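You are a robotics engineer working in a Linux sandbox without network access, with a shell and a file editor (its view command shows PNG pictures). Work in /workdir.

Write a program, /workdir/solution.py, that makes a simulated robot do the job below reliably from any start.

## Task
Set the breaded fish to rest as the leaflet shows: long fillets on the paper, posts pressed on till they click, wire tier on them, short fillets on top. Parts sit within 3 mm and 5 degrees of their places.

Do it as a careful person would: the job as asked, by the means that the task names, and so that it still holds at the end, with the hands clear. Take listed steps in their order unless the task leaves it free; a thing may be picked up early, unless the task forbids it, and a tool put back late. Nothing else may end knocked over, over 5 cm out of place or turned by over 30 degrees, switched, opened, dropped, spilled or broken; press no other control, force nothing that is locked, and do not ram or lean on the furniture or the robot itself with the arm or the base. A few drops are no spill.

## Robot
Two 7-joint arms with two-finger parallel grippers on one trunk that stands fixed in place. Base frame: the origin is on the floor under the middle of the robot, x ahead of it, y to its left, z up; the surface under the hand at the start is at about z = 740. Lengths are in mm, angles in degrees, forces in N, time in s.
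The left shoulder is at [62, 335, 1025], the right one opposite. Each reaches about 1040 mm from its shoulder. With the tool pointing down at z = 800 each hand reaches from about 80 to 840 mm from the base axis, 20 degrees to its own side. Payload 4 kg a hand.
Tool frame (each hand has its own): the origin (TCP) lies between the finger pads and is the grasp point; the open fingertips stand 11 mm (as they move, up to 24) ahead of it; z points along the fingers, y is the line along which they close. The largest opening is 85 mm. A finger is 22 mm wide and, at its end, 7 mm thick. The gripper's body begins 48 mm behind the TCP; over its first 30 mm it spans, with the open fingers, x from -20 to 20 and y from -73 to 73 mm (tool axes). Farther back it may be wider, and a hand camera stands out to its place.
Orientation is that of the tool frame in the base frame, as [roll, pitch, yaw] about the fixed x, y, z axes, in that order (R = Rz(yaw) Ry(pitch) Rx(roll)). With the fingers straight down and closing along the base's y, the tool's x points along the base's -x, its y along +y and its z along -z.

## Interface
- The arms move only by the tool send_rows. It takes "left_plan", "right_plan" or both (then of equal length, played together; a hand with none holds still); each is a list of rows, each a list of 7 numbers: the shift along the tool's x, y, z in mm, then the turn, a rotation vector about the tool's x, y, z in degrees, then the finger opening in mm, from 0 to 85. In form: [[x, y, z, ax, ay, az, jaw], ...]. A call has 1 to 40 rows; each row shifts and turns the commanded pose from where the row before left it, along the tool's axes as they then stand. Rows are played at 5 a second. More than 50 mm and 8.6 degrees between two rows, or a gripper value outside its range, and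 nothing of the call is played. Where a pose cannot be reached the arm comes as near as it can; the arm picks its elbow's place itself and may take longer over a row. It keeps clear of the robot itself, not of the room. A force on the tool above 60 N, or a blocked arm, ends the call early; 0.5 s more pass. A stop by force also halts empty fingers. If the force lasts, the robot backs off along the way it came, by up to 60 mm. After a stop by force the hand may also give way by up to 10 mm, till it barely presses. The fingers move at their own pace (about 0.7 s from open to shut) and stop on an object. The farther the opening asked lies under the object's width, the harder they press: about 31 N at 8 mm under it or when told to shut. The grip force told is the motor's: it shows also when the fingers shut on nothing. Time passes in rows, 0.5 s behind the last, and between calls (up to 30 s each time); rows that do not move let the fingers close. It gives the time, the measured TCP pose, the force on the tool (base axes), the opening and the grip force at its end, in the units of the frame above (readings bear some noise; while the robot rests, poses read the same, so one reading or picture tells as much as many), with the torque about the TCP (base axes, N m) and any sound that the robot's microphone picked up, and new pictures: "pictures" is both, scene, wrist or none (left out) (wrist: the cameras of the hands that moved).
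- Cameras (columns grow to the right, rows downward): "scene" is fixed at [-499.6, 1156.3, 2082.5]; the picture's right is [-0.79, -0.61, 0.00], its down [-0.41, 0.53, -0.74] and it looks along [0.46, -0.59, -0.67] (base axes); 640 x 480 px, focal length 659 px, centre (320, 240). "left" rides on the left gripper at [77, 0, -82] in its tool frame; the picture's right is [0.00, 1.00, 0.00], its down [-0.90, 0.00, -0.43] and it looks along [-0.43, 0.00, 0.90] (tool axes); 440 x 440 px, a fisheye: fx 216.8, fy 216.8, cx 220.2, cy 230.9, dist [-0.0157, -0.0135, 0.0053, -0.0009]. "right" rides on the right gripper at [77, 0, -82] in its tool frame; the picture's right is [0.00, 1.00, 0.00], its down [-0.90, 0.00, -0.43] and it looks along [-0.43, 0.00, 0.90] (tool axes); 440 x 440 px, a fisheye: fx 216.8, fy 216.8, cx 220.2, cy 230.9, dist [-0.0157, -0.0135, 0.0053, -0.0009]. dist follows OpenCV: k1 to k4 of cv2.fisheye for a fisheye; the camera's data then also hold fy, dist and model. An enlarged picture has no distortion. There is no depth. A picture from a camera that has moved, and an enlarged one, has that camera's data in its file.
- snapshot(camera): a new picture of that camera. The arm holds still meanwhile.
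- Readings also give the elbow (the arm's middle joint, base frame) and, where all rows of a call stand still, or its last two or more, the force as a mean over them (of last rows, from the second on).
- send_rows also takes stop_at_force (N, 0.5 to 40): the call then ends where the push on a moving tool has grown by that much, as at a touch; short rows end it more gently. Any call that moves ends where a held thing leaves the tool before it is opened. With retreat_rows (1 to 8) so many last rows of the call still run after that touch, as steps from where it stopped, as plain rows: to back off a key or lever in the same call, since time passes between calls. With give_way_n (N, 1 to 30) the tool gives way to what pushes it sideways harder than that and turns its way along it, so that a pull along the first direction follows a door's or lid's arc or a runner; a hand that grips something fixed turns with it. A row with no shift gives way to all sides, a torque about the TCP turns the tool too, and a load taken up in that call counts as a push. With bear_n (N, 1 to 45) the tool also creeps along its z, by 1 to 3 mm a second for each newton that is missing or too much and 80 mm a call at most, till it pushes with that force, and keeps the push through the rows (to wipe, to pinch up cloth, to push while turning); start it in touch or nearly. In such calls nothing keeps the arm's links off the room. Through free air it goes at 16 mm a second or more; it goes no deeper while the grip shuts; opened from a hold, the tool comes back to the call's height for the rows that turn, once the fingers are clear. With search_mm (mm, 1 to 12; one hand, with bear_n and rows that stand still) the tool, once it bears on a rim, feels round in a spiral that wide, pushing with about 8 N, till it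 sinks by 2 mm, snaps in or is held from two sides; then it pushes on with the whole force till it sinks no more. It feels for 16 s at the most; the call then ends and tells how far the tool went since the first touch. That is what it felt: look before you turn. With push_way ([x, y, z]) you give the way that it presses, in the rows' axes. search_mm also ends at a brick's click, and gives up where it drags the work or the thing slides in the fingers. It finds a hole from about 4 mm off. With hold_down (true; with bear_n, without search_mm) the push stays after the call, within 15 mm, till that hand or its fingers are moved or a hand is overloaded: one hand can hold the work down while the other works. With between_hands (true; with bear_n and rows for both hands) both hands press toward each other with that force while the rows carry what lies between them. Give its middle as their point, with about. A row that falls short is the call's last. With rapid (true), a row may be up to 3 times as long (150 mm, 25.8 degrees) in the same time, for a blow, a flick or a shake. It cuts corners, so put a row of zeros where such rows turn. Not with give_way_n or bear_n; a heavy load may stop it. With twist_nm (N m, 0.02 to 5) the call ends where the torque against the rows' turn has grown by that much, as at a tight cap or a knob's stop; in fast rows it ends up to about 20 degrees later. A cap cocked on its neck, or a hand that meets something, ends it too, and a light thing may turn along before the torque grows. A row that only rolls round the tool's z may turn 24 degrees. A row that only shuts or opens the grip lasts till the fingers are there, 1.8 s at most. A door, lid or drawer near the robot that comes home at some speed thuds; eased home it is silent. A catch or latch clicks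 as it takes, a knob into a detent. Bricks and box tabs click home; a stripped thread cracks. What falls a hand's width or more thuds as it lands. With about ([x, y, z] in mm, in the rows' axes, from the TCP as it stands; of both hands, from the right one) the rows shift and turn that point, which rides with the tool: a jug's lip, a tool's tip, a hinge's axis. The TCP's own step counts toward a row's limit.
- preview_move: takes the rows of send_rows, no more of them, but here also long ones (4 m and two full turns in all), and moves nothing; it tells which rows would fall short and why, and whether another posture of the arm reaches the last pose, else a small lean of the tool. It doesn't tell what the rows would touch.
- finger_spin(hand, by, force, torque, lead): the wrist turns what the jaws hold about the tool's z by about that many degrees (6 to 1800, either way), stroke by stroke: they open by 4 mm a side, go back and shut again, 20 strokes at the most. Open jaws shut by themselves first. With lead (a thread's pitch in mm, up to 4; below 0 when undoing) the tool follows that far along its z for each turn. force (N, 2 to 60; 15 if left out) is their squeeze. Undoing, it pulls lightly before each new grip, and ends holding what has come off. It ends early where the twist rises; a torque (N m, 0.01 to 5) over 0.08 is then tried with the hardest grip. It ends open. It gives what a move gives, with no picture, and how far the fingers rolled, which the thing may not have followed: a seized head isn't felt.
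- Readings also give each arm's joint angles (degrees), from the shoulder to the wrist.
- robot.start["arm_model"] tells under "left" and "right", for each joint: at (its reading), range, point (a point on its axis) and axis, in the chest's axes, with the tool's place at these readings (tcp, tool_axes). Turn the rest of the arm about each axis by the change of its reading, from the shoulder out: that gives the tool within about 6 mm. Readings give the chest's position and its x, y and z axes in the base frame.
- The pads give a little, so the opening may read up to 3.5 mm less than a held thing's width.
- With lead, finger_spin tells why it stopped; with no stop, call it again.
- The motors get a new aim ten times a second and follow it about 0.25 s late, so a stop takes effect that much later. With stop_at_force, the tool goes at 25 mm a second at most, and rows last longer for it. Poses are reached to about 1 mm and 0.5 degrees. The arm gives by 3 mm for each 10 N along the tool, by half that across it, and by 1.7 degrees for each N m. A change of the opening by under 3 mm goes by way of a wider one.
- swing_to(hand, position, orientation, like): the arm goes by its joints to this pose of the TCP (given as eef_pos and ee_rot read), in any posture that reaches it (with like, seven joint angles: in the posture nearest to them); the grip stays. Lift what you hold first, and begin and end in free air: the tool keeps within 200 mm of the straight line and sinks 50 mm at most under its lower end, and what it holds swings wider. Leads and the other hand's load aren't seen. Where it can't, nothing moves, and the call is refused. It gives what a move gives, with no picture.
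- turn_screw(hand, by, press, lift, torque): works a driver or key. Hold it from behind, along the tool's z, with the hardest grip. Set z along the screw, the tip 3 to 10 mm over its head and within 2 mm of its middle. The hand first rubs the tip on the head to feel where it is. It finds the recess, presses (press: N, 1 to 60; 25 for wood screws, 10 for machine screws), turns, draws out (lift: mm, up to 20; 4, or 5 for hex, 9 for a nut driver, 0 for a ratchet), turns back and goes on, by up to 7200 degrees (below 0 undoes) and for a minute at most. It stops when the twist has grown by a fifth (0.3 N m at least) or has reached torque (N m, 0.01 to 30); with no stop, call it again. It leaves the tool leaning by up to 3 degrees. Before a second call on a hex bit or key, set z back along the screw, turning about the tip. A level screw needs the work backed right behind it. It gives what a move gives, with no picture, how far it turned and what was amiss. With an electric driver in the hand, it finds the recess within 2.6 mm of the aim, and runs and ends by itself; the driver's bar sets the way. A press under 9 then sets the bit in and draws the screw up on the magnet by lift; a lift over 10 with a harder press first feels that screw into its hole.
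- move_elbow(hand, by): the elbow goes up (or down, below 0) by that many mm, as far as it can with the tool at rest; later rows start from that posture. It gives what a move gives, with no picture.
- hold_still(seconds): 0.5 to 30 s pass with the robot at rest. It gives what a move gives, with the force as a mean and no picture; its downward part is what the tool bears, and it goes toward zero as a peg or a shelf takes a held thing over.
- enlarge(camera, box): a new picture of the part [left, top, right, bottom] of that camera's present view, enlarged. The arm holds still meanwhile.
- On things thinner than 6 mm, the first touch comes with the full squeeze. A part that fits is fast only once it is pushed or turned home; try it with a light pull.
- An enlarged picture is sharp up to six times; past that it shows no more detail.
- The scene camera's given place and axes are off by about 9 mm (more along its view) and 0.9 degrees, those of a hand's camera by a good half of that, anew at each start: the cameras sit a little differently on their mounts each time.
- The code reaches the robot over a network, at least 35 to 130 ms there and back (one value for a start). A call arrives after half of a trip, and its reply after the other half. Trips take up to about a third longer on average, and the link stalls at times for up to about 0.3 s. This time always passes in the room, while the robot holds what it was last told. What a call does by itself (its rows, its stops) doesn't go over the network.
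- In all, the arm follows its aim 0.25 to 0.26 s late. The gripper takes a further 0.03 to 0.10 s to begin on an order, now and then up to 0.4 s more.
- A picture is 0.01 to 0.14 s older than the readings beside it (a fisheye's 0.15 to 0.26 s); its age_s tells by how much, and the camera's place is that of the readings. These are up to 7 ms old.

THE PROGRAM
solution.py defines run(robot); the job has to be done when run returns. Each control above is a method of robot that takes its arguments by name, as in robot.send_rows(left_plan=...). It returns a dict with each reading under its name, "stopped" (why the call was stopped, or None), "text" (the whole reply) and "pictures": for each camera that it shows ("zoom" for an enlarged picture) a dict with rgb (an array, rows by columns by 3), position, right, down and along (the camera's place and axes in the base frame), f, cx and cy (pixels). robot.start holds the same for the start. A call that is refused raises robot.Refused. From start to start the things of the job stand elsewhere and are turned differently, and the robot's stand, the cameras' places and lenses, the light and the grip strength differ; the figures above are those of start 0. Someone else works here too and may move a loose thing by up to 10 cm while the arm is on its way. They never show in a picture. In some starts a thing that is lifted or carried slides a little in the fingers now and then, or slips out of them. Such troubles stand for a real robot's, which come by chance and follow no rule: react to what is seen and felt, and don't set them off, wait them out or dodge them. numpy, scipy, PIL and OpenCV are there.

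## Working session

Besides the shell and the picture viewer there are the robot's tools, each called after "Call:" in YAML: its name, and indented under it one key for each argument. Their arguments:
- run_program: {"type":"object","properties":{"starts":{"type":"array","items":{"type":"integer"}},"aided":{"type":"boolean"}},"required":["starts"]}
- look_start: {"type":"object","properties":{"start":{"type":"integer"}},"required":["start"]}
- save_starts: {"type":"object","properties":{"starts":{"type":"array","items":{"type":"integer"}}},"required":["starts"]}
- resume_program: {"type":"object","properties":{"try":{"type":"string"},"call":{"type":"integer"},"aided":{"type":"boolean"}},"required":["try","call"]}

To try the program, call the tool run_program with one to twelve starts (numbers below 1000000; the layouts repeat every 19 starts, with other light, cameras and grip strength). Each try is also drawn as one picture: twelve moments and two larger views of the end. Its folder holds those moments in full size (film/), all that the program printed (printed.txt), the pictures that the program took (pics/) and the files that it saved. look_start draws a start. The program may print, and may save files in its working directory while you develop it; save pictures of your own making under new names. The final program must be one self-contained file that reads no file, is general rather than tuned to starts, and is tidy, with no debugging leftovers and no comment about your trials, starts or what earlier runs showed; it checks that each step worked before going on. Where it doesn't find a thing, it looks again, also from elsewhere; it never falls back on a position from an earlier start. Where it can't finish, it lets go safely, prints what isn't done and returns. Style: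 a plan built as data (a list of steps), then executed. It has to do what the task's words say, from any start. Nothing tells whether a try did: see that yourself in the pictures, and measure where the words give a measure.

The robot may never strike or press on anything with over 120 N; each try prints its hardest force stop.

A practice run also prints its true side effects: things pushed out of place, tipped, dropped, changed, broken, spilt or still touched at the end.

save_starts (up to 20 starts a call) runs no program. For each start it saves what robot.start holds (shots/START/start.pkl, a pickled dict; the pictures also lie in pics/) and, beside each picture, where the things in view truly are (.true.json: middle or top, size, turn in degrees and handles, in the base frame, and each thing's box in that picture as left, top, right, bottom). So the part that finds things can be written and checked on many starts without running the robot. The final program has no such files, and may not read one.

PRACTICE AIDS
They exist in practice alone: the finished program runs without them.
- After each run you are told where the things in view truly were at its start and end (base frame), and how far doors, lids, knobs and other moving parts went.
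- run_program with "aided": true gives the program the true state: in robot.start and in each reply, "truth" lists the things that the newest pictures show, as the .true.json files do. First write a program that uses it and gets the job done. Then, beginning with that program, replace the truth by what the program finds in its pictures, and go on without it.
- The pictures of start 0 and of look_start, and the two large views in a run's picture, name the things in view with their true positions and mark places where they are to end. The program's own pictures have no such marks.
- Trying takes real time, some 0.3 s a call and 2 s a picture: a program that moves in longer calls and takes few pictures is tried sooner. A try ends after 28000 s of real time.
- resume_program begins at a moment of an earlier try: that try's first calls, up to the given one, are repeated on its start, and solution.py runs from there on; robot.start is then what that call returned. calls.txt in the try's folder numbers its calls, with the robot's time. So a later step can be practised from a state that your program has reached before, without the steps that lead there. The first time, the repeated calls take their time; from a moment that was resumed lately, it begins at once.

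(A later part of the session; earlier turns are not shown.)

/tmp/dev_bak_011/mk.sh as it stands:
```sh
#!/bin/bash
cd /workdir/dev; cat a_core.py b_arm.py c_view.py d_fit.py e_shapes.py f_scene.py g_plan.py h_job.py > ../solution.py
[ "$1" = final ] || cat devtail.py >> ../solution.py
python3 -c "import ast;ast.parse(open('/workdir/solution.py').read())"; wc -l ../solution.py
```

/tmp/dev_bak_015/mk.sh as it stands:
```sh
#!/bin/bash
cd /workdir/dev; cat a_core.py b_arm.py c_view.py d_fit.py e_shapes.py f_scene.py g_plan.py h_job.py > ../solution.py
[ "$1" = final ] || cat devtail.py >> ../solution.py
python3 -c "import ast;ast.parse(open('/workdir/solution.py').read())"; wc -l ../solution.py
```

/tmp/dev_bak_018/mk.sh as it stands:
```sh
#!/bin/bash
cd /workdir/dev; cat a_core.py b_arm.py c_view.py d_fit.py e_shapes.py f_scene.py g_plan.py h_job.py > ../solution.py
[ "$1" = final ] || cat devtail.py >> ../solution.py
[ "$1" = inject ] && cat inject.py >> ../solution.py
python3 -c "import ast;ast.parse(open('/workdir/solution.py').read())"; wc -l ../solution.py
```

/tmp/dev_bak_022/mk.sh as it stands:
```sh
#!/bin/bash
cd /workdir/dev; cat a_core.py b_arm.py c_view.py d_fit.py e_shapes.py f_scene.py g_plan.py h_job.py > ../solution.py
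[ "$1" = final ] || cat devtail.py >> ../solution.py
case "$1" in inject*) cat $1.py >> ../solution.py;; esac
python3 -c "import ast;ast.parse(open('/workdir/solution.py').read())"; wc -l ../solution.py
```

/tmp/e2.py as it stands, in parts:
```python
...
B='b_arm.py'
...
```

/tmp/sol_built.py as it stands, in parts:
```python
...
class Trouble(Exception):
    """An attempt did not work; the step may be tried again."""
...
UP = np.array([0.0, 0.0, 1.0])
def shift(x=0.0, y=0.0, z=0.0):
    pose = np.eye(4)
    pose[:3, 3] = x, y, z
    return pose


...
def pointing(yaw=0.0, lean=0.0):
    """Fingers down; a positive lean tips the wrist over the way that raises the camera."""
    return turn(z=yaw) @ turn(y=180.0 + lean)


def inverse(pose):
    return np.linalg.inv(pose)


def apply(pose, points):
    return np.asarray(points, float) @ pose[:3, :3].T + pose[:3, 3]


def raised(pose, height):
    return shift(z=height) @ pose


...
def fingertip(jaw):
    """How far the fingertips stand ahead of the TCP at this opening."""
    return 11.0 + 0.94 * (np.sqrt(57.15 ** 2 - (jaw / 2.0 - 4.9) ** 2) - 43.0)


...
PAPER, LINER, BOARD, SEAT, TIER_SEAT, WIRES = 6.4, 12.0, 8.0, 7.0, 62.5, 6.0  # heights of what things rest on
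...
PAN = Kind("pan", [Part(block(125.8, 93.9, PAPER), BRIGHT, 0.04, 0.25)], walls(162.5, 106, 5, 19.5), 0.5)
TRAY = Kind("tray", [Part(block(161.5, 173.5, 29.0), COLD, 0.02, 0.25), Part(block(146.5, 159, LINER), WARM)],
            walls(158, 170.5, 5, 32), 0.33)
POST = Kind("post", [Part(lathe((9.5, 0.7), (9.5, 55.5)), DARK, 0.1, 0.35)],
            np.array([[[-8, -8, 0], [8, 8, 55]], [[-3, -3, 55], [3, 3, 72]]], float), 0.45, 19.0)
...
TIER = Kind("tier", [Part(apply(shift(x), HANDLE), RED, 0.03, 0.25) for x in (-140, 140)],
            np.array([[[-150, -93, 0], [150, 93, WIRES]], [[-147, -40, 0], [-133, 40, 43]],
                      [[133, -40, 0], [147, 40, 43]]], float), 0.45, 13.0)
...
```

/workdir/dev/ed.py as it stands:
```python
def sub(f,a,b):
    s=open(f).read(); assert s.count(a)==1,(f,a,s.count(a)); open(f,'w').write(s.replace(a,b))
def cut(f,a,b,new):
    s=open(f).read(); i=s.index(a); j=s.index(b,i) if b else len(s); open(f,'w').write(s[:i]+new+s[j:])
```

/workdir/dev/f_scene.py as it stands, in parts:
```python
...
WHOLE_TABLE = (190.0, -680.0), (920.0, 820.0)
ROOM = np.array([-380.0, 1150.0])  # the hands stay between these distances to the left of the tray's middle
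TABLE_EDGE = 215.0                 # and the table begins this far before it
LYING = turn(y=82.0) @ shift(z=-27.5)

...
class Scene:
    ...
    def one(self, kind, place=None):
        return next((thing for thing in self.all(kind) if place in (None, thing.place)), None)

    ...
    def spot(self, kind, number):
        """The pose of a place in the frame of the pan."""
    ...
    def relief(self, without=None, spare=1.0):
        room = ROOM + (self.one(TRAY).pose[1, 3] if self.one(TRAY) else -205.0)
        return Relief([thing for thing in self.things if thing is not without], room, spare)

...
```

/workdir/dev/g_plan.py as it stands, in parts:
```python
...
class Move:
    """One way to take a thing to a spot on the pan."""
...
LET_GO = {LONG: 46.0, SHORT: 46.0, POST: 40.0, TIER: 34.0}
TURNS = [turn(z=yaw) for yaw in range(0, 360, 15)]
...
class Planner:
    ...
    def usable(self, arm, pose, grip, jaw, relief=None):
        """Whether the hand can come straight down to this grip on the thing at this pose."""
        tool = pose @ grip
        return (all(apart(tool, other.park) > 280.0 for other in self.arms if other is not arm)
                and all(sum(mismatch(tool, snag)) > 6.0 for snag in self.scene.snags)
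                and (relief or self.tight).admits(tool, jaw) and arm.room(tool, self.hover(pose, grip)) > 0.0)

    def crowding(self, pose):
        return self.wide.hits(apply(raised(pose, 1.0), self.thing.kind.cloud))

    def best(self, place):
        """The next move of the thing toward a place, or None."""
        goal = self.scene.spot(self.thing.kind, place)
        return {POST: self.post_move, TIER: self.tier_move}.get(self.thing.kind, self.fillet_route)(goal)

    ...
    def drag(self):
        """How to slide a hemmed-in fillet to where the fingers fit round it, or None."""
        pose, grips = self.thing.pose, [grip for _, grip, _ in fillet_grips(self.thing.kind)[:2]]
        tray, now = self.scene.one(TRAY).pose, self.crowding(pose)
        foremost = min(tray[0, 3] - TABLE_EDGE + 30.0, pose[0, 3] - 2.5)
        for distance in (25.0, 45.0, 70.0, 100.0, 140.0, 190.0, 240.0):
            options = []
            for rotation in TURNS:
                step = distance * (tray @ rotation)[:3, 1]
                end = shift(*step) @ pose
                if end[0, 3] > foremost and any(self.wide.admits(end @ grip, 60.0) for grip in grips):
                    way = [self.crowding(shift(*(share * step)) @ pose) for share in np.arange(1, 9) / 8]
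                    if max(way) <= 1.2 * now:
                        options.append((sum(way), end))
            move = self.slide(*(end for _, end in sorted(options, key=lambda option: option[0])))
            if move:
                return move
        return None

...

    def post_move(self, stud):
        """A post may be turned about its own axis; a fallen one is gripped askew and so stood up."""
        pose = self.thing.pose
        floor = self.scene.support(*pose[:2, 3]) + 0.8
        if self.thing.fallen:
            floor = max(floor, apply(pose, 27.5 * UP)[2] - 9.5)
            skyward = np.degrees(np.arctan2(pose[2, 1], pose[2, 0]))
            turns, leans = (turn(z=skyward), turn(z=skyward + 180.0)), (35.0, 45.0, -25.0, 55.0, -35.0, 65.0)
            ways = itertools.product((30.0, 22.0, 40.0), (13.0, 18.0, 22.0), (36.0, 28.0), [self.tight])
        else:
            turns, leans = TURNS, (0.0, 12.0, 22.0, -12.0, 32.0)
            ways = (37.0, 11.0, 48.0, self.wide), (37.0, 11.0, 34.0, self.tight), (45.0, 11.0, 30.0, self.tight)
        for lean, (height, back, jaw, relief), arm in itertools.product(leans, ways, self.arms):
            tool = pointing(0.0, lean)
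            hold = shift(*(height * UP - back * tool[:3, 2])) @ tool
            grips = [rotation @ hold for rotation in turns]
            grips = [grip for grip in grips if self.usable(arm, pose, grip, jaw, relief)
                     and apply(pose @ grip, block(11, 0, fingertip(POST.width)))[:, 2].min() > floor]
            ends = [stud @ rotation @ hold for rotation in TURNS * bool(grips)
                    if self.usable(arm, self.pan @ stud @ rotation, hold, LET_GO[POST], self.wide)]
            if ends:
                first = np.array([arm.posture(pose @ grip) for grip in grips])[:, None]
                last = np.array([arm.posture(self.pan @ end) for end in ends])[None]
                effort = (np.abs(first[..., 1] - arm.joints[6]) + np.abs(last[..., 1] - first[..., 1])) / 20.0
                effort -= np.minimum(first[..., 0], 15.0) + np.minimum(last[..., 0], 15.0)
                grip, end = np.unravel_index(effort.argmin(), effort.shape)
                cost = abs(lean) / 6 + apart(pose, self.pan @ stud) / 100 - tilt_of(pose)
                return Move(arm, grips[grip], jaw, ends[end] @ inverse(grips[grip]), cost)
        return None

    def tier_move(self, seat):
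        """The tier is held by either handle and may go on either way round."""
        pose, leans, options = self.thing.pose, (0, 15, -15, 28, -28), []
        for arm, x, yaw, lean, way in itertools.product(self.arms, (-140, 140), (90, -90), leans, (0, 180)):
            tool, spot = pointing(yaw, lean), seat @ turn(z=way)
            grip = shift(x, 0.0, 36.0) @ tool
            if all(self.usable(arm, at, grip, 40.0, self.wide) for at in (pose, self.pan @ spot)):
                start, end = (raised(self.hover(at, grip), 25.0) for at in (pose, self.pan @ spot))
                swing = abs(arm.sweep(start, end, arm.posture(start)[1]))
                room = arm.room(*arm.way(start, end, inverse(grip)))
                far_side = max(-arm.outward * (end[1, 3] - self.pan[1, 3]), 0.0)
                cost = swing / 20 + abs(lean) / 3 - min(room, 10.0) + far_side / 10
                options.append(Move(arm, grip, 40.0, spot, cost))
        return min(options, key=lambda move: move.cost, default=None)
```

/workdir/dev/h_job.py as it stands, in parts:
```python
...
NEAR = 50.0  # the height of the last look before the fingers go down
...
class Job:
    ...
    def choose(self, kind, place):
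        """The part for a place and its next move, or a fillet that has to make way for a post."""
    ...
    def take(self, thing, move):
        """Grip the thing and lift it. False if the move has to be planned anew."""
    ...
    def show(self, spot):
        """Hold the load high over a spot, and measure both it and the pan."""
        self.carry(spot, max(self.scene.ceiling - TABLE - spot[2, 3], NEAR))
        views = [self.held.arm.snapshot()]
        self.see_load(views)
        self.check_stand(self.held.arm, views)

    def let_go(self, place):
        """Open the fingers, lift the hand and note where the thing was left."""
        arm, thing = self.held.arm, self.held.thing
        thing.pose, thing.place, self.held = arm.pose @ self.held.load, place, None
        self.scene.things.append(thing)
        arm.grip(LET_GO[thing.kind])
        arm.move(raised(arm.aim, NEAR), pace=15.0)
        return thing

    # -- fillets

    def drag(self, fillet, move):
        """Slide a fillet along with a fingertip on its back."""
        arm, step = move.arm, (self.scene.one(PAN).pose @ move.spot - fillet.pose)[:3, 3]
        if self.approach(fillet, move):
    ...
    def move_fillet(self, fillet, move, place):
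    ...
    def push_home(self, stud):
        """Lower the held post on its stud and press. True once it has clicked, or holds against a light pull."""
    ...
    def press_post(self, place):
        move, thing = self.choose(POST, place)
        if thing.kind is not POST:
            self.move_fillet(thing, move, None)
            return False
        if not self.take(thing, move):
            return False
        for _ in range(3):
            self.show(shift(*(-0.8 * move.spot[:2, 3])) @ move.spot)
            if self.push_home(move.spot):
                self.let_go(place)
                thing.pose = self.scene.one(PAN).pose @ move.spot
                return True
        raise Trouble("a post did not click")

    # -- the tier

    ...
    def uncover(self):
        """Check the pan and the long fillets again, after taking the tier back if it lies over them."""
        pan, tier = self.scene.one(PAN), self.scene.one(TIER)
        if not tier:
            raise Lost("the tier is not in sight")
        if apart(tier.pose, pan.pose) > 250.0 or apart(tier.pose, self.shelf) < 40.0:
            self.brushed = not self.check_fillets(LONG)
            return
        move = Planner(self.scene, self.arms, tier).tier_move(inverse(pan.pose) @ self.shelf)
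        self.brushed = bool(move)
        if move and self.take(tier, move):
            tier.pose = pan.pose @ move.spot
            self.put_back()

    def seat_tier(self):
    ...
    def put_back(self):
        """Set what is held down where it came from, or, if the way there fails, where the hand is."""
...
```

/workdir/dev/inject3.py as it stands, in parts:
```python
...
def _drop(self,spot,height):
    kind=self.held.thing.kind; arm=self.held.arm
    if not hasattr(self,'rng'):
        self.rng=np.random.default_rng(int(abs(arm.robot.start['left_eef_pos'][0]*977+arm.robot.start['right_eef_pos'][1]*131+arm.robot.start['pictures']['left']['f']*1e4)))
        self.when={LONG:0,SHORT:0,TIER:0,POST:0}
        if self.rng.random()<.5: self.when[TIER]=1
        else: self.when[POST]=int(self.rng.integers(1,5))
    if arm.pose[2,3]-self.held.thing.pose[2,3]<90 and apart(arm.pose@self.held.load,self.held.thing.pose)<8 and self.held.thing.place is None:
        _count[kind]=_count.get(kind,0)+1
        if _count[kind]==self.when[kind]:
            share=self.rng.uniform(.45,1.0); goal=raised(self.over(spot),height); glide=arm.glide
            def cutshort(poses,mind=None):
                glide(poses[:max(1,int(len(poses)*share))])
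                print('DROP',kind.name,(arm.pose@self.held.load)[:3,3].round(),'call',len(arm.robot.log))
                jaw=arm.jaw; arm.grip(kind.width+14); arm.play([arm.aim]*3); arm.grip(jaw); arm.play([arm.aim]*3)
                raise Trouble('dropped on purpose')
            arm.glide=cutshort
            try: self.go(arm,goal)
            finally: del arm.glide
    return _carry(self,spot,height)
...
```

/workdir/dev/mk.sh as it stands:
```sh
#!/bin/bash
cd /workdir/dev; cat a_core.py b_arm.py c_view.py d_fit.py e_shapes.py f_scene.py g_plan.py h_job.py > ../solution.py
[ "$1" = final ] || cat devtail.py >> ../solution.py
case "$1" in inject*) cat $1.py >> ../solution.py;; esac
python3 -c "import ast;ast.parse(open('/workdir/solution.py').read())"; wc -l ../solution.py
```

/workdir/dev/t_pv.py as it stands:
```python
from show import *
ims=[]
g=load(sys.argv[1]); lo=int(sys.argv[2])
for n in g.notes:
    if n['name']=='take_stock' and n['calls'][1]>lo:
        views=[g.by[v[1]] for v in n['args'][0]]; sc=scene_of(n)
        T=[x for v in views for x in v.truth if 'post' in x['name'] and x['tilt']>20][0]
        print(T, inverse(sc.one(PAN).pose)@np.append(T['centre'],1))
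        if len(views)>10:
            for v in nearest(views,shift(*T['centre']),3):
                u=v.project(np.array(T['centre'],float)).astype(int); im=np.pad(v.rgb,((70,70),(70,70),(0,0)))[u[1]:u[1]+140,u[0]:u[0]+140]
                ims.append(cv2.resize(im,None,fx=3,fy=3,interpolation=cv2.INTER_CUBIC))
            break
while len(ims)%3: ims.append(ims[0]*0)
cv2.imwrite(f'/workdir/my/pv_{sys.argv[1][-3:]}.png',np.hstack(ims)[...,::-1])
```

View /workdir/runs/025_start260/film.png

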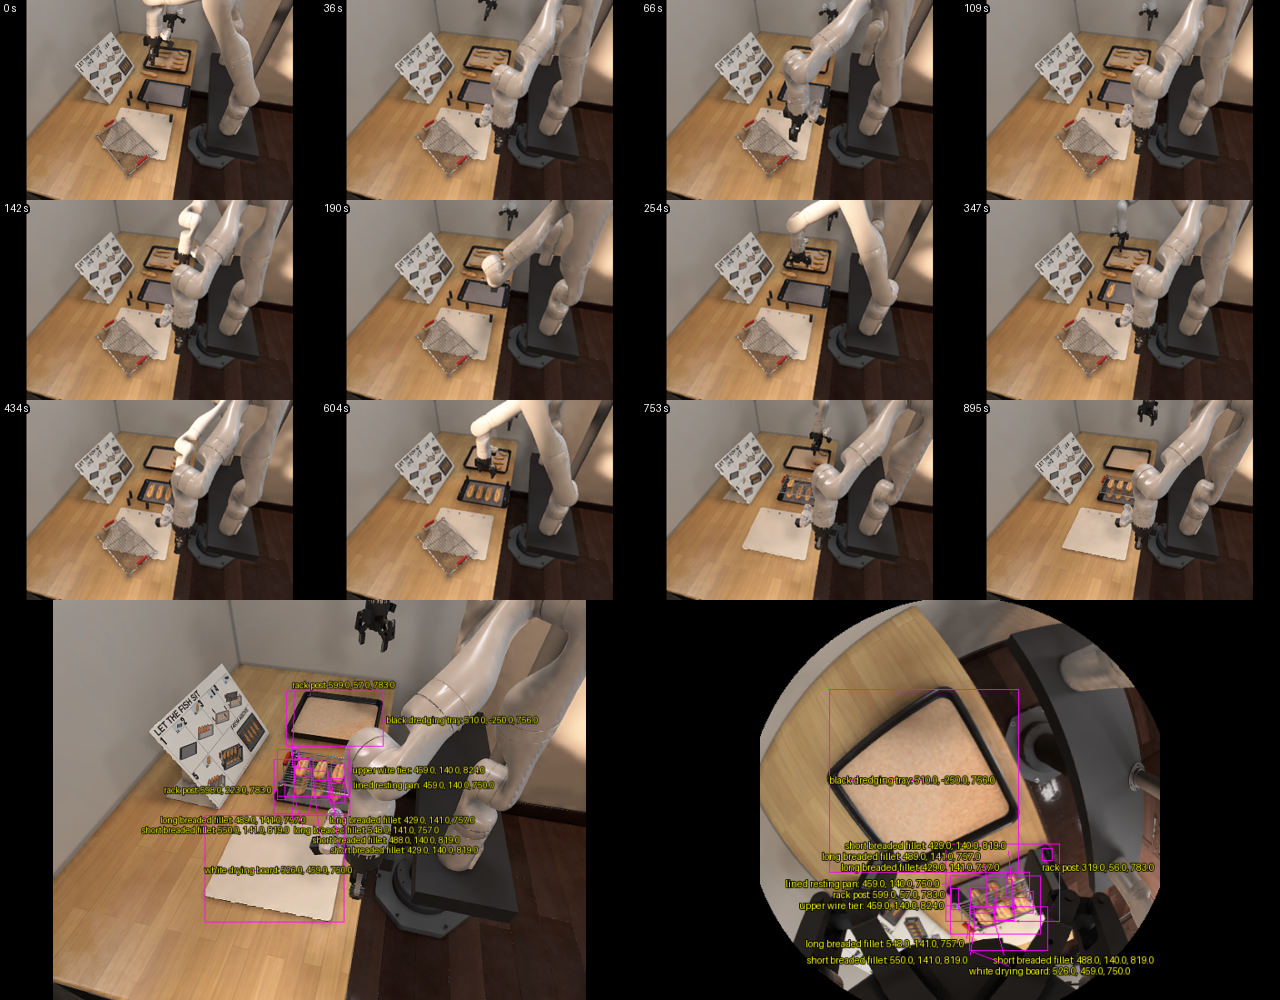

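```bash
cd /workdir/runs/025_start260/pics; python3 -c "
import cv2,numpy as np
cv2.imwrite('/workdir/my/a.png',np.hstack([cv2.resize(cv2.imread(f),None,fx=1.5,fy=1.5,interpolation=cv2.INTER_CUBIC) for f in ('536_right.png','540_right.png')]))"; cd ..; for s in 261 262 263 265 270; do grep -n "left the tool" ../025_start$s/calls.txt | cut -c1-200; done; head -3 calls.txt
```

```text
1 2.3 s move_elbow
2 8.8 s send_rows
3 9.6 s move_elbow
```

View /workdir/my/a.png

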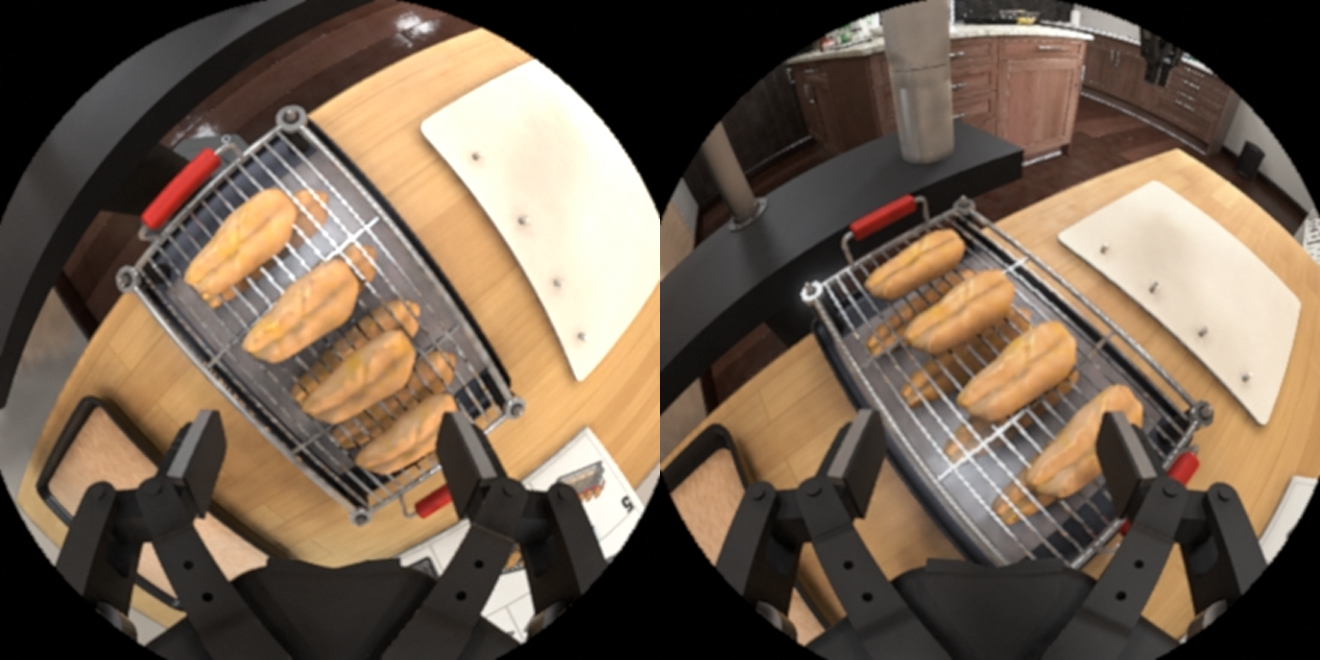

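```bash
cd /workdir/runs; for r in 015 016 017 018 019 020 022 024 025; do n=$(ls -d ${r}_* | wc -l); echo "$r runs $n: $(cat ${r}_*/printed.txt | grep -E 'left the tool|slipped' | sed -E 's/^(lay long|lay short|press post|set the wire|check the [a-z]+|make room).*/\1/' | sort | uniq -c | tr '\n' ' ')"; done; cat ../dev/t_plan.py; cat ../dev/truth.py
```

```text
015 runs 10:       4 lay short 
016 runs 12:       1 lay long       1 lay short       2 set the wire 
017 runs 8:       3 lay long       1 lay short 
018 runs 10:       4 lay long       3 lay short 
019 runs 10:       1 lay long       4 lay short 
020 runs 8:       2 lay short       3 set the wire 
022 runs 8:       1 press post       2 set the wire 
024 runs 10:       1 make room 
025 runs 12:       1 lay long       7 lay short       1 set the wire 
import sys,time; sys.path.insert(0,'/workdir/dev')
from off import *
from truth import things
S=build('a_core','b_arm','c_view','d_fit','e_shapes','f_scene','g_plan'); globals().update({k:v for k,v in S.__dict__.items() if not k.startswith('_')})
LEAF={0:(710,122,-80),2:(752,2,-99),3:(755,-14,-99),6:(760,134,-81),7:(811,25,-93),12:(691,223,-93),13:(759,105,-93),16:(698,107,-86),5:(712,-29,-77),17:(795,30,-95)}
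def world(s):
    st=pickle.load(open(f'/workdir/shots/{s}/start.pkl','rb')); rb=types.SimpleNamespace(start=st); rd=dict(st)
    arms=[Arm(rb,k,rd) for k in ('right','left')]; sc=Scene()
    for t in things(s):
        k=next((k for n,k in (('long',LONG),('short',SHORT),('pan',PAN),('tray',TRAY),('post',POST),('tier',TIER)) if n in t['name']),None)
        if k is None: continue
        P=flat(*t['centre'][:2],t['foot_top_z'][0],t['yaw'])
        if k is POST: P=shift(*P[:3,3]) if t['tilt']<5 else shift(*t['centre'])@turn(z=-90)@turn(y=68)@shift(z=-36)
        sc.things.append(Thing(k,P))
    p=sc.one(PAN).pose; L=LEAF.get(s,(apply(p,block(162,106,0))[:,0].max()+85,p[1,3]-50,-90)); sc.things.append(Thing(LEAFLET,flat(L[0],L[1],740,L[2])))
    return sc,arms
def lean(m): return round(tilt_of(m.grip@turn(y=180)))
if __name__=='__main__':
  for s in range(19):
    sc,arms=world(s); pan=sc.one(PAN).pose; out=[]; t0=time.time()
    for kind in (LONG,POST,TIER,SHORT):
        for n in range(len(sc.all(kind))):
            w=''
            for _ in range(4):
                c=[t for t in sc.all(kind) if t.place==n] or [t for t in sc.all(kind) if t.place is None]
                ms=[(m,t) for t in c for m in [Planner(sc,arms,t).best(n)] if m]
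                if not ms and kind in (LONG,SHORT): ms=[(m,t) for t in c for m in [Planner(sc,arms,t).drag()] if m]
                if not ms: w+='NONE'; c[0].place=n; break
                m,th=min(ms,key=lambda o:o[0].cost); th.place=n
                if m.jaw==0: w+=f'D{((pan@m.spot)[:2,3]-th.pose[:2,3]).round().astype(int).tolist()}'; th.pose=pan@m.spot; continue
                w+=m.arm.side[0]+(str(lean(m)) if lean(m) else '')+('' if m.jaw in(58,48,40) else f'j{m.jaw:.0f}')+(f'a{m.grip[1,3]:.0f}' if kind in (LONG,SHORT) and abs(m.grip[1,3])>8 else '')
                if kind is TIER: w+=f' swing {m.arm.sweep(th.pose@m.grip,pan@m.spot@m.grip,m.arm.posture(th.pose@m.grip)[1]):.0f}'
                th.pose=pan@m.spot
                if m.final: break
            out.append(w)
        out.append('|')
    print(s,*out,round(time.time()-t0))
import json,glob
def things(s):
    T={}
    for f in glob.glob(f'/workdir/shots/{s}/pics/*.true.json'):
        for t in json.load(open(f))['things']: T[(t['name'],tuple(t['centre']))]=t
    return list(T.values())
```

```bash
cd /workdir/dev; cat > t_stat.py <<'E'
import sys, numpy as np
np.set_printoptions(precision=2,suppress=True)
E={'long':[],'short':[],'short/tier':[],'tier':[]}; B={'long':[],'short':[],'tier':[]}
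for f in sys.argv[1:]:
  for line in open(f):
    if not line.strip(): continue
    rows=[[float(v) for v in p.split()] for p in line.split(':')[1].split(';')]
    pan,tier,posts=rows[0],rows[1],np.array(rows[10:14])
    c=(posts.sum(0)+pan[:2])/5
    def R(y): a=np.radians(y); return np.array([[np.cos(a),np.sin(a)],[-np.sin(a),np.cos(a)]])
    yaw=min(pan[2]+np.linspace(-.5,.5,21),key=lambda y:np.sum((np.abs((posts-c)@R(y).T)-[140,83])**2))
    t=R(yaw)@(tier[:2]-c); E['tier'].append(t); B['tier'].append(tier[:2]-c)
    for k,fs in (('long',rows[2:6]),('short',rows[6:10])):
        for p in {tuple(p) for p in fs}:
            l=R(yaw)@(p[:2]-c); e=l-[min((-90,-30,30,90),key=lambda s:abs(s-l[0])),0]; E[k].append(e); B[k].append(R(yaw).T@e)
            if k=='short': E['short/tier'].append(e-t)
for k,e in E.items():
    e=np.array(e); print(k,len(e),'mean',e.mean(0),'sd',e.std(0),'top',np.sort(np.hypot(*e.T))[::-1][:6], 'base mean',np.mean(B[k],0) if k in B else '')
E
python3 t_stat.py truth018.txt truth025.txt
```

```text
long 88 mean [-0.26 -0.01] sd [0.69 0.74] top [2.26 2.16 2.05 1.87 1.77 1.77] base mean [0.14 0.32]
short 87 mean [-0.23  0.23] sd [0.75 0.65] top [2.24 1.82 1.73 1.69 1.65 1.63] base mean [0.34 0.16]
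short/tier 87 mean [ 0.18 -0.14] sd [0.8  0.96] top [3.   2.39 2.36 2.26 2.24 2.15] base mean 
tier 22 mean [-0.42  0.37] sd [0.79 0.94] top [2.33 2.24 2.15 1.56 1.44 1.41] base mean [0.49 0.33]
```

```bash
cd /workdir/dev; export OMP_NUM_THREADS=1 OPENBLAS_NUM_THREADS=1; rm -rf /tmp/dev_bak_025; cp -r /workdir/dev /tmp/dev_bak_025; cat > /tmp/e1.py <<'E'
import sys; sys.path.insert(0,'/workdir/dev')
from ed import *
sub('g_plan.py','{POST: self.post_move, TIER','{POST: self.post_route, TIER')
sub('g_plan.py','''    def post_move(self, stud):
        """A post may be turned about its own axis; a fallen one is gripped askew and so stood up."""
        pose = self.thing.pose
''','''    def post_move(self, pose, stud):
        """A post may be turned about its own axis; a fallen one is gripped askew and so stood up."""
''')
sub('g_plan.py','''    def tier_move(self, seat):''','''    def post_route(self, stud):
        """Straight to the stud, or else, lying as it is, to a place in the tray where it can be stood up."""
        pose, tray = self.thing.pose, self.scene.one(TRAY).pose
        move, bearing = self.post_move(pose, stud), np.degrees(np.arctan2(pose[1, 2], pose[0, 2]))
        if move or not self.thing.fallen:
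            return move
        hold = pointing(bearing) @ shift(z=7.0 - fingertip(POST.width))
        for height, rotation, arm in itertools.product((28.0, 14.0, 42.0), TURNS[::12], self.arms):
            grip = inverse(pose) @ shift(*apply(pose, height * UP)) @ rotation @ hold
            if self.usable(arm, pose, grip, 28.0):
                for x, y, heading in itertools.product((0, -70, 70), (0, 70, -70), TURNS[::2]):
                    stop = tray @ shift(x, y, LINER + 10.0) @ heading @ hold @ inverse(grip)
                    free = not self.crowding(stop) and self.usable(arm, stop, grip, LET_GO[POST], self.wide)
                    if free and self.post_move(stop, stud):
                        return Move(arm, grip, 28.0, inverse(self.pan) @ stop, -50.0, False)
        return None

    def tier_move(self, seat):''')
sub('h_job.py','''        move, thing = self.choose(POST, place)
        if thing.kind is not POST:
            self.move_fillet(thing, move, None)
            return False
        if not self.take(thing, move):
            return False
        for _ in range(3):
            self.show(shift(*(-0.8 * move.spot[:2, 3])) @ move.spot)
            if self.push_home(move.spot):
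                self.let_go(place)
                thing.pose = self.scene.one(PAN).pose @ move.spot
                return True
        raise Trouble("a post did not click")
''','''        move, thing = self.choose(POST, place)
        if thing.kind is not POST:
            self.move_fillet(thing, move, None)
        elif not move.final:
            self.set_aside(thing, move)
        elif self.take(thing, move):
            for _ in range(3):
                self.show(shift(*(-0.8 * move.spot[:2, 3])) @ move.spot)
                if self.push_home(move.spot):
                    self.let_go(place)
                    thing.pose = self.scene.one(PAN).pose @ move.spot
                    return True
            raise Trouble("a post did not click")
        return False
''')
sub('h_job.py','''        if move and self.take(tier, move):
            tier.pose = pan.pose @ move.spot
            self.put_back()
''','''        if move:
            self.set_aside(tier, move)
''')
sub('h_job.py','''        arm.move(raised(arm.aim, NEAR), pace=15.0)
        return thing
''','''        arm.move(raised(arm.aim, NEAR), pace=15.0)

    def set_aside(self, thing, move):
        """Take a thing to a spot where it need not lie exactly."""
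        if self.take(thing, move):
            thing.pose = self.scene.one(PAN).pose @ move.spot
            self.put_back()
''')
sub('f_scene.py','''ROOM = np.array([-380.0, 1150.0])  # the hands stay between these distances to the left of the tray's middle
TABLE_EDGE = 215.0                 # and the table begins this far before it
''','''FIRST_ROOM = np.array([-585.0, 945.0])  # the hands stay between these values of y till the tray is found,
ROOM = np.array([-380.0, 1150.0])       # and then between these distances to the left of its middle
TABLE_EDGE = 215.0                      # the table begins this far before the tray's middle
''')
sub('f_scene.py','''        room = ROOM + (self.one(TRAY).pose[1, 3] if self.one(TRAY) else -205.0)''','''        room = ROOM + self.one(TRAY).pose[1, 3] if self.one(TRAY) else FIRST_ROOM''')
E
python3 /tmp/e1.py; grep -n "let_go(" h_job.py; for r in 024_start244 024_start247 024_start248; do ( time timeout 200 python3 -u t_pz.py $r ) 2>&1 | grep -v '^$\|user\|sys'; done
```

```text
330:    def let_go(self, place):
371:        self.let_go(place if move.final else None)
444:                    self.let_go(place)
499:        self.let_go(None)
526:            self.let_go(None)
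pan [457.41  99.8  740.  ] -178.6939144229648
3 long fillet 2 [427.  98. 746.] tilt 0 right 47.0 3.2
3 long fillet 3 [368.  98. 746.] tilt 0 right 58.0 0.0
3 post None [397. 128. 757.] tilt 91 right 28.0 -50.0
real	0m2.777s
pan [465.01  55.29 740.  ] -89.98661063878455
3 long fillet 2 [464.  25. 746.] tilt 0 right 47.0 3.2
3 long fillet 3 [465. -35. 746.] tilt 0 right 58.0 0.0
3 post None [489.  -8. 758.] tilt 90 right 28.0 -50.0
real	0m3.225s
pan [615.01 155.36 740.  ] -89.96295822272849
3 long fillet 1 [615. 185. 746.] tilt 0 right 52.0 4.5
3 long fillet 2 [615. 125. 746.] tilt 0 right 47.0 5.5
3 post None [524. 152. 756.] tilt 90 left 36.0 -79.4
real	0m3.328s
```

```bash
cd /workdir/dev; sed 's/if self.rng.random()<.5: self.when\[TIER\]=1/if self.rng.random()<0: self.when[TIER]=1/' inject3.py > inject4.py; ./mk.sh inject4
```

```text
1922 ../solution.py
```

Call:
run_program:
  starts: [244,247,248,272,273,274]
  aided: true

```text
start 244: the program ran to its end; ended at 1681 s after 893 calls; force stops 0; side effects: none; picture: runs/026_start244/film.png
truly, at the start (base frame, mm): lined resting pan middle [457.0, 100.0, 750.0], turned -179.0 degrees; upper wire tier middle [543.0, 565.0, 769.0], turned -12.0 degrees; long breaded fillet middle [534.0, -99.0, 762.0], turned -88.0 degrees; long breaded fillet middle [526.0, -167.0, 762.0], turned 87.0 degrees; long breaded fillet middle [533.0, -235.0, 762.0], turned -93.0 degrees; long breaded fillet middle [524.0, -303.0, 762.0], turned 92.0 degrees; short breaded fillet middle [399.0, -72.0, 762.0], turned -94.0 degrees; short breaded fillet middle [372.0, -141.0, 762.0], turned -87.0 degrees; short breaded fillet middle [386.0, -233.0, 762.0], turned -93.0 degrees; short breaded fillet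 middle [377.0, -301.0, 762.0], turned 92.0 degrees; rack post middle [521.0, 253.0, 776.0], turned -76.0 degrees; rack post middle [551.0, 298.0, 776.0], turned -104.0 degrees; rack post middle [469.0, 251.0, 776.0], turned -157.0 degrees; rack post middle [646.0, 244.0, 776.0], turned -5.0 degrees; black dredging tray middle [467.0, -200.0, 756.0], turned -91.0 degrees; resting stand leaflet middle [794.0, 114.0, 873.0], turned -86.0 degrees
truly, at the end (base frame, mm): lined resting pan middle [457.0, 99.0, 750.0], turned -179.0 degrees; upper wire tier middle [459.0, 100.0, 824.0], turned 2.0 degrees; long breaded fillet middle [367.0, 97.0, 757.0], turned -178.0 degrees; long breaded fillet middle [427.0, 99.0, 757.0], turned -179.0 degrees; long breaded fillet middle [548.0, 103.0, 757.0], turned -179.0 degrees; long breaded fillet middle [488.0, 99.0, 757.0], turned -179.0 degrees; short breaded fillet middle [368.0, 97.0, 819.0], turned -178.0 degrees; short breaded fillet middle [488.0, 100.0, 819.0], turned -179.0 degrees; short breaded fillet middle [549.0, 102.0, 819.0], turned -179.0 degrees; short breaded fillet middle [428.0, 99.0, 819.0], turned -179.0 degrees; rack post middle [595.0, 186.0, 783.0], turned -74.0 degrees; rack post middle [316.0, 179.0, 783.0], turned -164.0 degrees; rack post middle [319.0, 13.0, 783.0], turned 160.0 degrees; rack post middle [599.0, 20.0, 783.0], turned -4.0 degrees; white drying board middle [454.0, 507.0, 750.0], turned -84.0 degrees; black dredging tray middle [467.0, -200.0, 756.0], turned -91.0 degrees
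lay long fillet 4 on the paper: the right arm was stopped: stopped in row 8 (right hand): the held thing left the tool; the commanded pose is now the measured one
DROP post [431. 114. 841.] call 316
press post 4 on till it clicks: dropped on purpose
check the long fillets before they are covered: a long fillet is not where it was
The fish is set to rest.
calls 894 pics 206 t 1681.3 cpu 98

start 247: the program ran to its end; ended at 2724 s after 1241 calls; force stops 0; side effects: none; picture: runs/026_start247/film.png
truly, at the start (base frame, mm): lined resting pan middle [465.0, 55.0, 750.0], turned -90.0 degrees; upper wire tier middle [440.0, 467.0, 769.0], turned 79.0 degrees; long breaded fillet middle [526.0, -198.0, 762.0], turned -87.0 degrees; long breaded fillet middle [518.0, -266.0, 762.0], turned 88.0 degrees; long breaded fillet middle [549.0, -483.0, 750.0], turned 77.0 degrees; long breaded fillet middle [506.0, -366.0, 762.0], turned 91.0 degrees; short breaded fillet middle [298.0, -116.0, 750.0], turned -64.0 degrees; short breaded fillet middle [371.0, -266.0, 762.0], turned 88.0 degrees; short breaded fillet middle [379.0, -334.0, 762.0], turned -92.0 degrees; short breaded fillet middle [355.0, -422.0, 762.0], turned 103.0 degrees; rack post middle [264.0, 334.0, 776.0], turned -131.0 degrees; rack post middle [282.0, -51.0, 776.0], turned 117.0 degrees; rack post middle [333.0, 161.0, 776.0], turned -170.0 degrees; rack post middle [611.0, 199.0, 776.0], turned -102.0 degrees; black dredging tray middle [460.0, -300.0, 756.0], turned -90.0 degrees; resting stand leaflet middle [805.0, 139.0, 873.0], turned -80.0 degrees
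truly, at the end (base frame, mm): lined resting pan middle [465.0, 55.0, 750.0], turned -90.0 degrees; upper wire tier middle [440.0, 467.0, 769.0], turned 79.0 degrees; long breaded fillet middle [465.0, 26.0, 757.0], turned -90.0 degrees; long breaded fillet middle [465.0, 85.0, 757.0], turned -90.0 degrees; long breaded fillet middle [540.0, -219.0, 762.0], turned -89.0 degrees; long breaded fillet middle [466.0, 145.0, 757.0], turned -90.0 degrees; short breaded fillet middle [298.0, -116.0, 750.0], turned -64.0 degrees; short breaded fillet middle [371.0, -266.0, 762.0], turned 88.0 degrees; short breaded fillet middle [379.0, -334.0, 762.0], turned -92.0 degrees; short breaded fillet middle [355.0, -422.0, 762.0], turned 103.0 degrees; rack post middle [548.0, -85.0, 783.0], turned 169.0 degrees; rack post middle [481.0, -86.0, 756.0], turned -107.0 degrees; rack post middle [382.0, 195.0, 783.0], turned -170.0 degrees; rack post middle [548.0, 195.0, 783.0], turned -102.0 degrees; white drying board middle [465.0, 384.0, 750.0], turned -87.0 degrees; black dredging tray middle [460.0, -300.0, 756.0], turned -90.0 degrees
DROP post [482.  27. 841.] call 298
press post 3 on till it clicks: dropped on purpose
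press post 4 on till it clicks: a post is not where it was
Not in sight: post
press post 4 on till it clicks: no post is in sight
Not in sight: post
press post 4 on till it clicks: no post is in sight
Not in sight: post
press post 4 on till it clicks: no post is in sight
Not in sight: post
press post 4 on till it clicks: no post is in sight
Not in sight: post
press post 4 on till it clicks: no post is in sight
Not in sight: post
press post 4 on till it clicks: no post is in sight
Not in sight: post
press post 4 on till it clicks: no post is in sight
Not in sight: post
press post 4 on till it clicks: no post is in sight
Not in sight: post
press post 4 on till it clicks: no post is in sight
Not in sight: post
press post 4 on till it clicks: no post is in sight
Not done: press post 4 on till it clicks, and the 8 steps after it.
calls 1242 pics 437 t 2723.6 cpu 483

start 248: the program ran to its end; ended at 1673 s after 859 calls; force stops 0; side effects: none; picture: runs/026_start248/film.png
truly, at the start (base frame, mm): lined resting pan middle [615.0, 155.0, 750.0], turned -90.0 degrees; upper wire tier middle [646.0, 574.0, 769.0], turned 16.0 degrees; long breaded fillet middle [690.0, -84.0, 762.0], turned 76.0 degrees; long breaded fillet middle [668.0, -166.0, 762.0], turned 88.0 degrees; long breaded fillet middle [676.0, -234.0, 762.0], turned -92.0 degrees; long breaded fillet middle [668.0, -302.0, 762.0], turned 93.0 degrees; short breaded fillet middle [451.0, 3.0, 750.0], turned 135.0 degrees; short breaded fillet middle [521.0, -166.0, 762.0], turned 88.0 degrees; short breaded fillet middle [529.0, -234.0, 762.0], turned -92.0 degrees; short breaded fillet middle [521.0, -302.0, 762.0], turned 93.0 degrees; rack post middle [440.0, 153.0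, 776.0], turned 116.0 degrees; rack post middle [531.0, 391.0, 784.0], turned -17.0 degrees; rack post middle [454.0, 379.0, 784.0], turned -51.0 degrees; rack post middle [780.0, 216.0, 776.0], turned 157.0 degrees; black dredging tray middle [610.0, -200.0, 756.0], turned -90.0 degrees
truly, at the end (base frame, mm): lined resting pan middle [617.0, 155.0, 750.0], turned -89.0 degrees; upper wire tier middle [617.0, 155.0, 824.0], turned -89.0 degrees; long breaded fillet middle [619.0, 65.0, 757.0], turned -89.0 degrees; long breaded fillet middle [616.0, 246.0, 757.0], turned -89.0 degrees; long breaded fillet middle [616.0, 185.0, 757.0], turned -89.0 degrees; long breaded fillet middle [618.0, 125.0, 757.0], turned -89.0 degrees; short breaded fillet middle [617.0, 246.0, 819.0], turned -89.0 degrees; short breaded fillet middle [617.0, 185.0, 819.0], turned -89.0 degrees; short breaded fillet middle [619.0, 65.0, 819.0], turned -89.0 degrees; short breaded fillet middle [617.0, 125.0, 819.0], turned -90.0 degrees; rack post middle [535.0, 14.0, 783.0], turned -24.0 degrees; rack post middle [698.0, 296.0, 783.0], turned -32.0 degrees; rack post middle [532.0, 294.0, 783.0], turned -66.0 degrees; rack post middle [701.0, 16.0, 783.0], turned 143.0 degrees; white drying board middle [607.0, 483.0, 750.0], turned -89.0 degrees; black dredging tray middle [610.0, -200.0, 756.0], turned -90.0 degrees
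DROP post [519. 141. 841.] call 301
press post 4 on till it clicks: dropped on purpose
lay short fillet 1 on the tier: the fingers did not close on a short fillet
lay short fillet 3 on the tier: a short fillet slipped out of the fingers
The fish is set to rest.
calls 860 pics 221 t 1673.4 cpu 146

start 272: the program ran to its end; ended at 905 s after 489 calls; force stops 0; side effects: none; picture: runs/026_start272/film.png
truly, at the start (base frame, mm): lined resting pan middle [515.0, 155.0, 750.0], turned -90.0 degrees; upper wire tier middle [544.0, 595.0, 769.0], turned -110.0 degrees; long breaded fillet middle [626.0, -107.0, 762.0], turned -143.0 degrees; long breaded fillet middle [408.0, -379.0, 750.0], turned 83.0 degrees; long breaded fillet middle [576.0, -234.0, 762.0], turned -92.0 degrees; long breaded fillet middle [568.0, -302.0, 762.0], turned 93.0 degrees; short breaded fillet middle [429.0, -98.0, 762.0], turned -87.0 degrees; short breaded fillet middle [421.0, -166.0, 762.0], turned 88.0 degrees; short breaded fillet middle [429.0, -234.0, 762.0], turned -92.0 degrees; short breaded fillet middle [421.0, -302.0, 762.0], turned 93.0 degrees; rack post middle [689.0, 254.0, 776.0], turned 54.0 degrees; rack post middle [366.0, 205.0, 776.0], turned 46.0 degrees; rack post middle [702.0, 176.0, 776.0], turned 128.0 degrees; rack post middle [365.0, 388.0, 784.0], turned 97.0 degrees; black dredging tray middle [510.0, -200.0, 756.0], turned -90.0 degrees; white drying board middle [517.0, 492.0, 750.0], turned -92.0 degrees
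truly, at the end (base frame, mm): lined resting pan middle [515.0, 155.0, 750.0], turned -90.0 degrees; upper wire tier middle [516.0, 156.0, 824.0], turned -90.0 degrees; long breaded fillet middle [515.0, 185.0, 757.0], turned -90.0 degrees; long breaded fillet middle [516.0, 65.0, 757.0], turned -90.0 degrees; long breaded fillet middle [516.0, 245.0, 757.0], turned -90.0 degrees; long breaded fillet middle [515.0, 125.0, 757.0], turned -90.0 degrees; short breaded fillet middle [516.0, 246.0, 819.0], turned -90.0 degrees; short breaded fillet middle [515.0, 66.0, 819.0], turned -90.0 degrees; short breaded fillet middle [515.0, 126.0, 819.0], turned -90.0 degrees; short breaded fillet middle [515.0, 185.0, 819.0], turned -90.0 degrees; rack post middle [598.0, 295.0, 783.0], turned 55.0 degrees; rack post middle [432.0, 295.0, 783.0], turned 57.0 degrees; rack post middle [598.0, 15.0, 783.0], turned 114.0 degrees; rack post middle [432.0, 15.0, 783.0], turned 52.0 degrees; white drying board middle [517.0, 492.0, 750.0], turned -92.0 degrees; black dredging tray middle [510.0, -200.0, 756.0], turned -90.0 degrees
DROP post [377. 204. 841.] call 233
press post 2 on till it clicks: dropped on purpose
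The fish is set to rest.
calls 490 pics 112 t 905.5 cpu 51

start 273: the program ran to its end; ended at 1192 s after 627 calls; force stops 0; side effects: none; picture: runs/026_start273/film.png
truly, at the start (base frame, mm): lined resting pan middle [599.0, 59.0, 750.0], turned -86.0 degrees; upper wire tier middle [558.0, 489.0, 769.0], turned -104.0 degrees; long breaded fillet middle [655.0, -249.0, 762.0], turned 66.0 degrees; long breaded fillet middle [487.0, -295.0, 762.0], turned -129.0 degrees; long breaded fillet middle [641.0, -495.0, 750.0], turned 99.0 degrees; long breaded fillet middle [652.0, -390.0, 762.0], turned 121.0 degrees; short breaded fillet middle [479.0, -198.0, 762.0], turned -87.0 degrees; short breaded fillet middle [402.0, -64.0, 750.0], turned -10.0 degrees; short breaded fillet middle [420.0, -474.0, 750.0], turned -83.0 degrees; short breaded fillet middle [471.0, -402.0, 762.0], turned 93.0 degrees; rack post middle [405.0, 150.0, 776.0], turned 57.0 degrees; rack post middle [403.0, 334.0, 784.0], turned -83.0 degrees; rack post middle [748.0, 221.0, 776.0], turned 173.0 degrees; rack post middle [745.0, 284.0, 776.0], turned -74.0 degrees; black dredging tray middle [560.0, -300.0, 756.0], turned -90.0 degrees; white drying board middle [534.0, 405.0, 750.0], turned -93.0 degrees
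truly, at the end (base frame, mm): lined resting pan middle [599.0, 59.0, 750.0], turned -86.0 degrees; upper wire tier middle [600.0, 60.0, 824.0], turned -86.0 degrees; long breaded fillet middle [593.0, 149.0, 757.0], turned -86.0 degrees; long breaded fillet middle [597.0, 90.0, 757.0], turned -86.0 degrees; long breaded fillet middle [604.0, -30.0, 757.0], turned -86.0 degrees; long breaded fillet middle [601.0, 29.0, 757.0], turned -86.0 degrees; short breaded fillet middle [593.0, 149.0, 819.0], turned -86.0 degrees; short breaded fillet middle [602.0, 30.0, 819.0], turned -86.0 degrees; short breaded fillet middle [606.0, -29.0, 819.0], turned -86.0 degrees; short breaded fillet middle [597.0, 90.0, 819.0], turned -86.0 degrees; rack post middle [506.0, 193.0, 783.0], turned 64.0 degrees; rack post middle [526.0, -86.0, 783.0], turned -124.0 degrees; rack post middle [672.0, 205.0, 783.0], turned 177.0 degrees; rack post middle [691.0, -74.0, 783.0], turned -85.0 degrees; white drying board middle [534.0, 405.0, 750.0], turned -93.0 degrees; black dredging tray middle [560.0, -300.0, 756.0], turned -90.0 degrees
DROP post [438. 138. 842.] call 291
press post 2 on till it clicks: dropped on purpose
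The fish is set to rest.
calls 628 pics 162 t 1192.2 cpu 106

start 274: the program ran to its end; ended at 2785 s after 1154 calls; force stops 0; side effects: none; picture: runs/026_start274/film.png
truly, at the start (base frame, mm): lined resting pan middle [642.0, 151.0, 750.0], turned -88.0 degrees; upper wire tier middle [562.0, 615.0, 769.0], turned -178.0 degrees; long breaded fillet middle [676.0, -98.0, 762.0], turned -87.0 degrees; long breaded fillet middle [648.0, -175.0, 762.0], turned 87.0 degrees; long breaded fillet middle [641.0, -290.0, 762.0], turned -86.0 degrees; long breaded fillet middle [682.0, -396.0, 750.0], turned 116.0 degrees; short breaded fillet middle [419.0, -60.0, 750.0], turned 3.0 degrees; short breaded fillet middle [437.0, 127.0, 750.0], turned -171.0 degrees; short breaded fillet middle [512.0, -181.0, 762.0], turned -118.0 degrees; short breaded fillet middle [531.0, -396.0, 750.0], turned -145.0 degrees; rack post middle [426.0, 279.0, 776.0], turned 159.0 degrees; rack post middle [459.0, 217.0, 776.0], turned -101.0 degrees; rack post middle [725.0, 387.0, 784.0], turned -62.0 degrees; rack post middle [435.0, 322.0, 776.0], turned -170.0 degrees; black dredging tray middle [610.0, -200.0, 756.0], turned -90.0 degrees; white drying board middle [605.0, 490.0, 750.0], turned -90.0 degrees
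truly, at the end (base frame, mm): lined resting pan middle [642.0, 151.0, 750.0], turned -88.0 degrees; upper wire tier middle [562.0, 615.0, 769.0], turned -178.0 degrees; long breaded fillet middle [639.0, 241.0, 757.0], turned -88.0 degrees; long breaded fillet middle [644.0, 121.0, 757.0], turned -88.0 degrees; long breaded fillet middle [642.0, 180.0, 757.0], turned -88.0 degrees; long breaded fillet middle [646.0, 62.0, 757.0], turned -88.0 degrees; short breaded fillet middle [419.0, -60.0, 750.0], turned 3.0 degrees; short breaded fillet middle [437.0, 127.0, 750.0], turned -171.0 degrees; short breaded fillet middle [512.0, -181.0, 762.0], turned -118.0 degrees; short breaded fillet middle [689.0, -118.0, 762.0], turned -91.0 degrees; rack post middle [549.0, 142.0, 756.0], turned 2.0 degrees; rack post middle [555.0, 288.0, 783.0], turned -84.0 degrees; rack post middle [721.0, 294.0, 783.0], turned -75.0 degrees; rack post middle [730.0, 14.0, 783.0], turned 162.0 degrees; white drying board middle [605.0, 490.0, 750.0], turned -90.0 degrees; black dredging tray middle [610.0, -200.0, 756.0], turned -90.0 degrees
DROP post [606. 158. 843.] call 281
press post 3 on till it clicks: dropped on purpose
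Not in sight: post
press post 4 on till it clicks: no post is in sight
Not in sight: post
press post 4 on till it clicks: no post is in sight
Not in sight: post
press post 4 on till it clicks: no post is in sight
Not in sight: post
press post 4 on till it clicks: no post is in sight
Not in sight: post
press post 4 on till it clicks: no post is in sight
Not in sight: post
press post 4 on till it clicks: no post is in sight
Not in sight: post
press post 4 on till it clicks: no post is in sight
press post 4 on till it clicks: the hands cannot get at a post
Not in sight: post
press post 4 on till it clicks: no post is in sight
Not in sight: post
press post 4 on till it clicks: no post is in sight
Not in sight: post
press post 4 on till it clicks: no post is in sight
Not done: press post 4 on till it clicks, and the 8 steps after it.
calls 1155 pics 405 t 2784.5 cpu 684
```

```bash
cd /workdir/dev; export OMP_NUM_THREADS=1 OPENBLAS_NUM_THREADS=1; ./mk.sh final; for a in "026_start247 520" "026_start274 281"; do timeout 250 python3 -u t_pv.py $a | tail -1; done; python3 -c "
import cv2,numpy as np
cv2.imwrite('/workdir/my/a.png',np.vstack([cv2.imread(f'/workdir/my/pv_{n}.png') for n in (247,274)]))"; timeout 200 python3 -u t_px.py 026_start274
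```

```text
1833 ../solution.py
{'name': 'rack post', 'centre': [481.0, -86.0, 756.0], 'size': [19.0, 19.0, 72.0], 'yaw': -107.0, 'tilt': 90, 'foot_top_z': [745.0, 767.0]} [141.22  16.07  16.     1.  ]
{'name': 'rack post', 'centre': [549.0, 142.0, 756.0], 'size': [19.0, 19.0, 72.0], 'yaw': 2.0, 'tilt': 90, 'foot_top_z': [743.0, 769.0]} [  5.67 -93.51  16.     1.  ]
026_start274 87 10 0s [] FALSE [] lying at standing []
026_start274 319 10 0s [([], 'old', [])] FALSE [] lying at standing []
026_start274 360 28 0s [([], 'old', [])] FALSE [] lying at standing []
026_start274 412 10 0s [([], 'old', [])] FALSE [(0.23, 76, 608.0, 150.0)] lying at standing []
```

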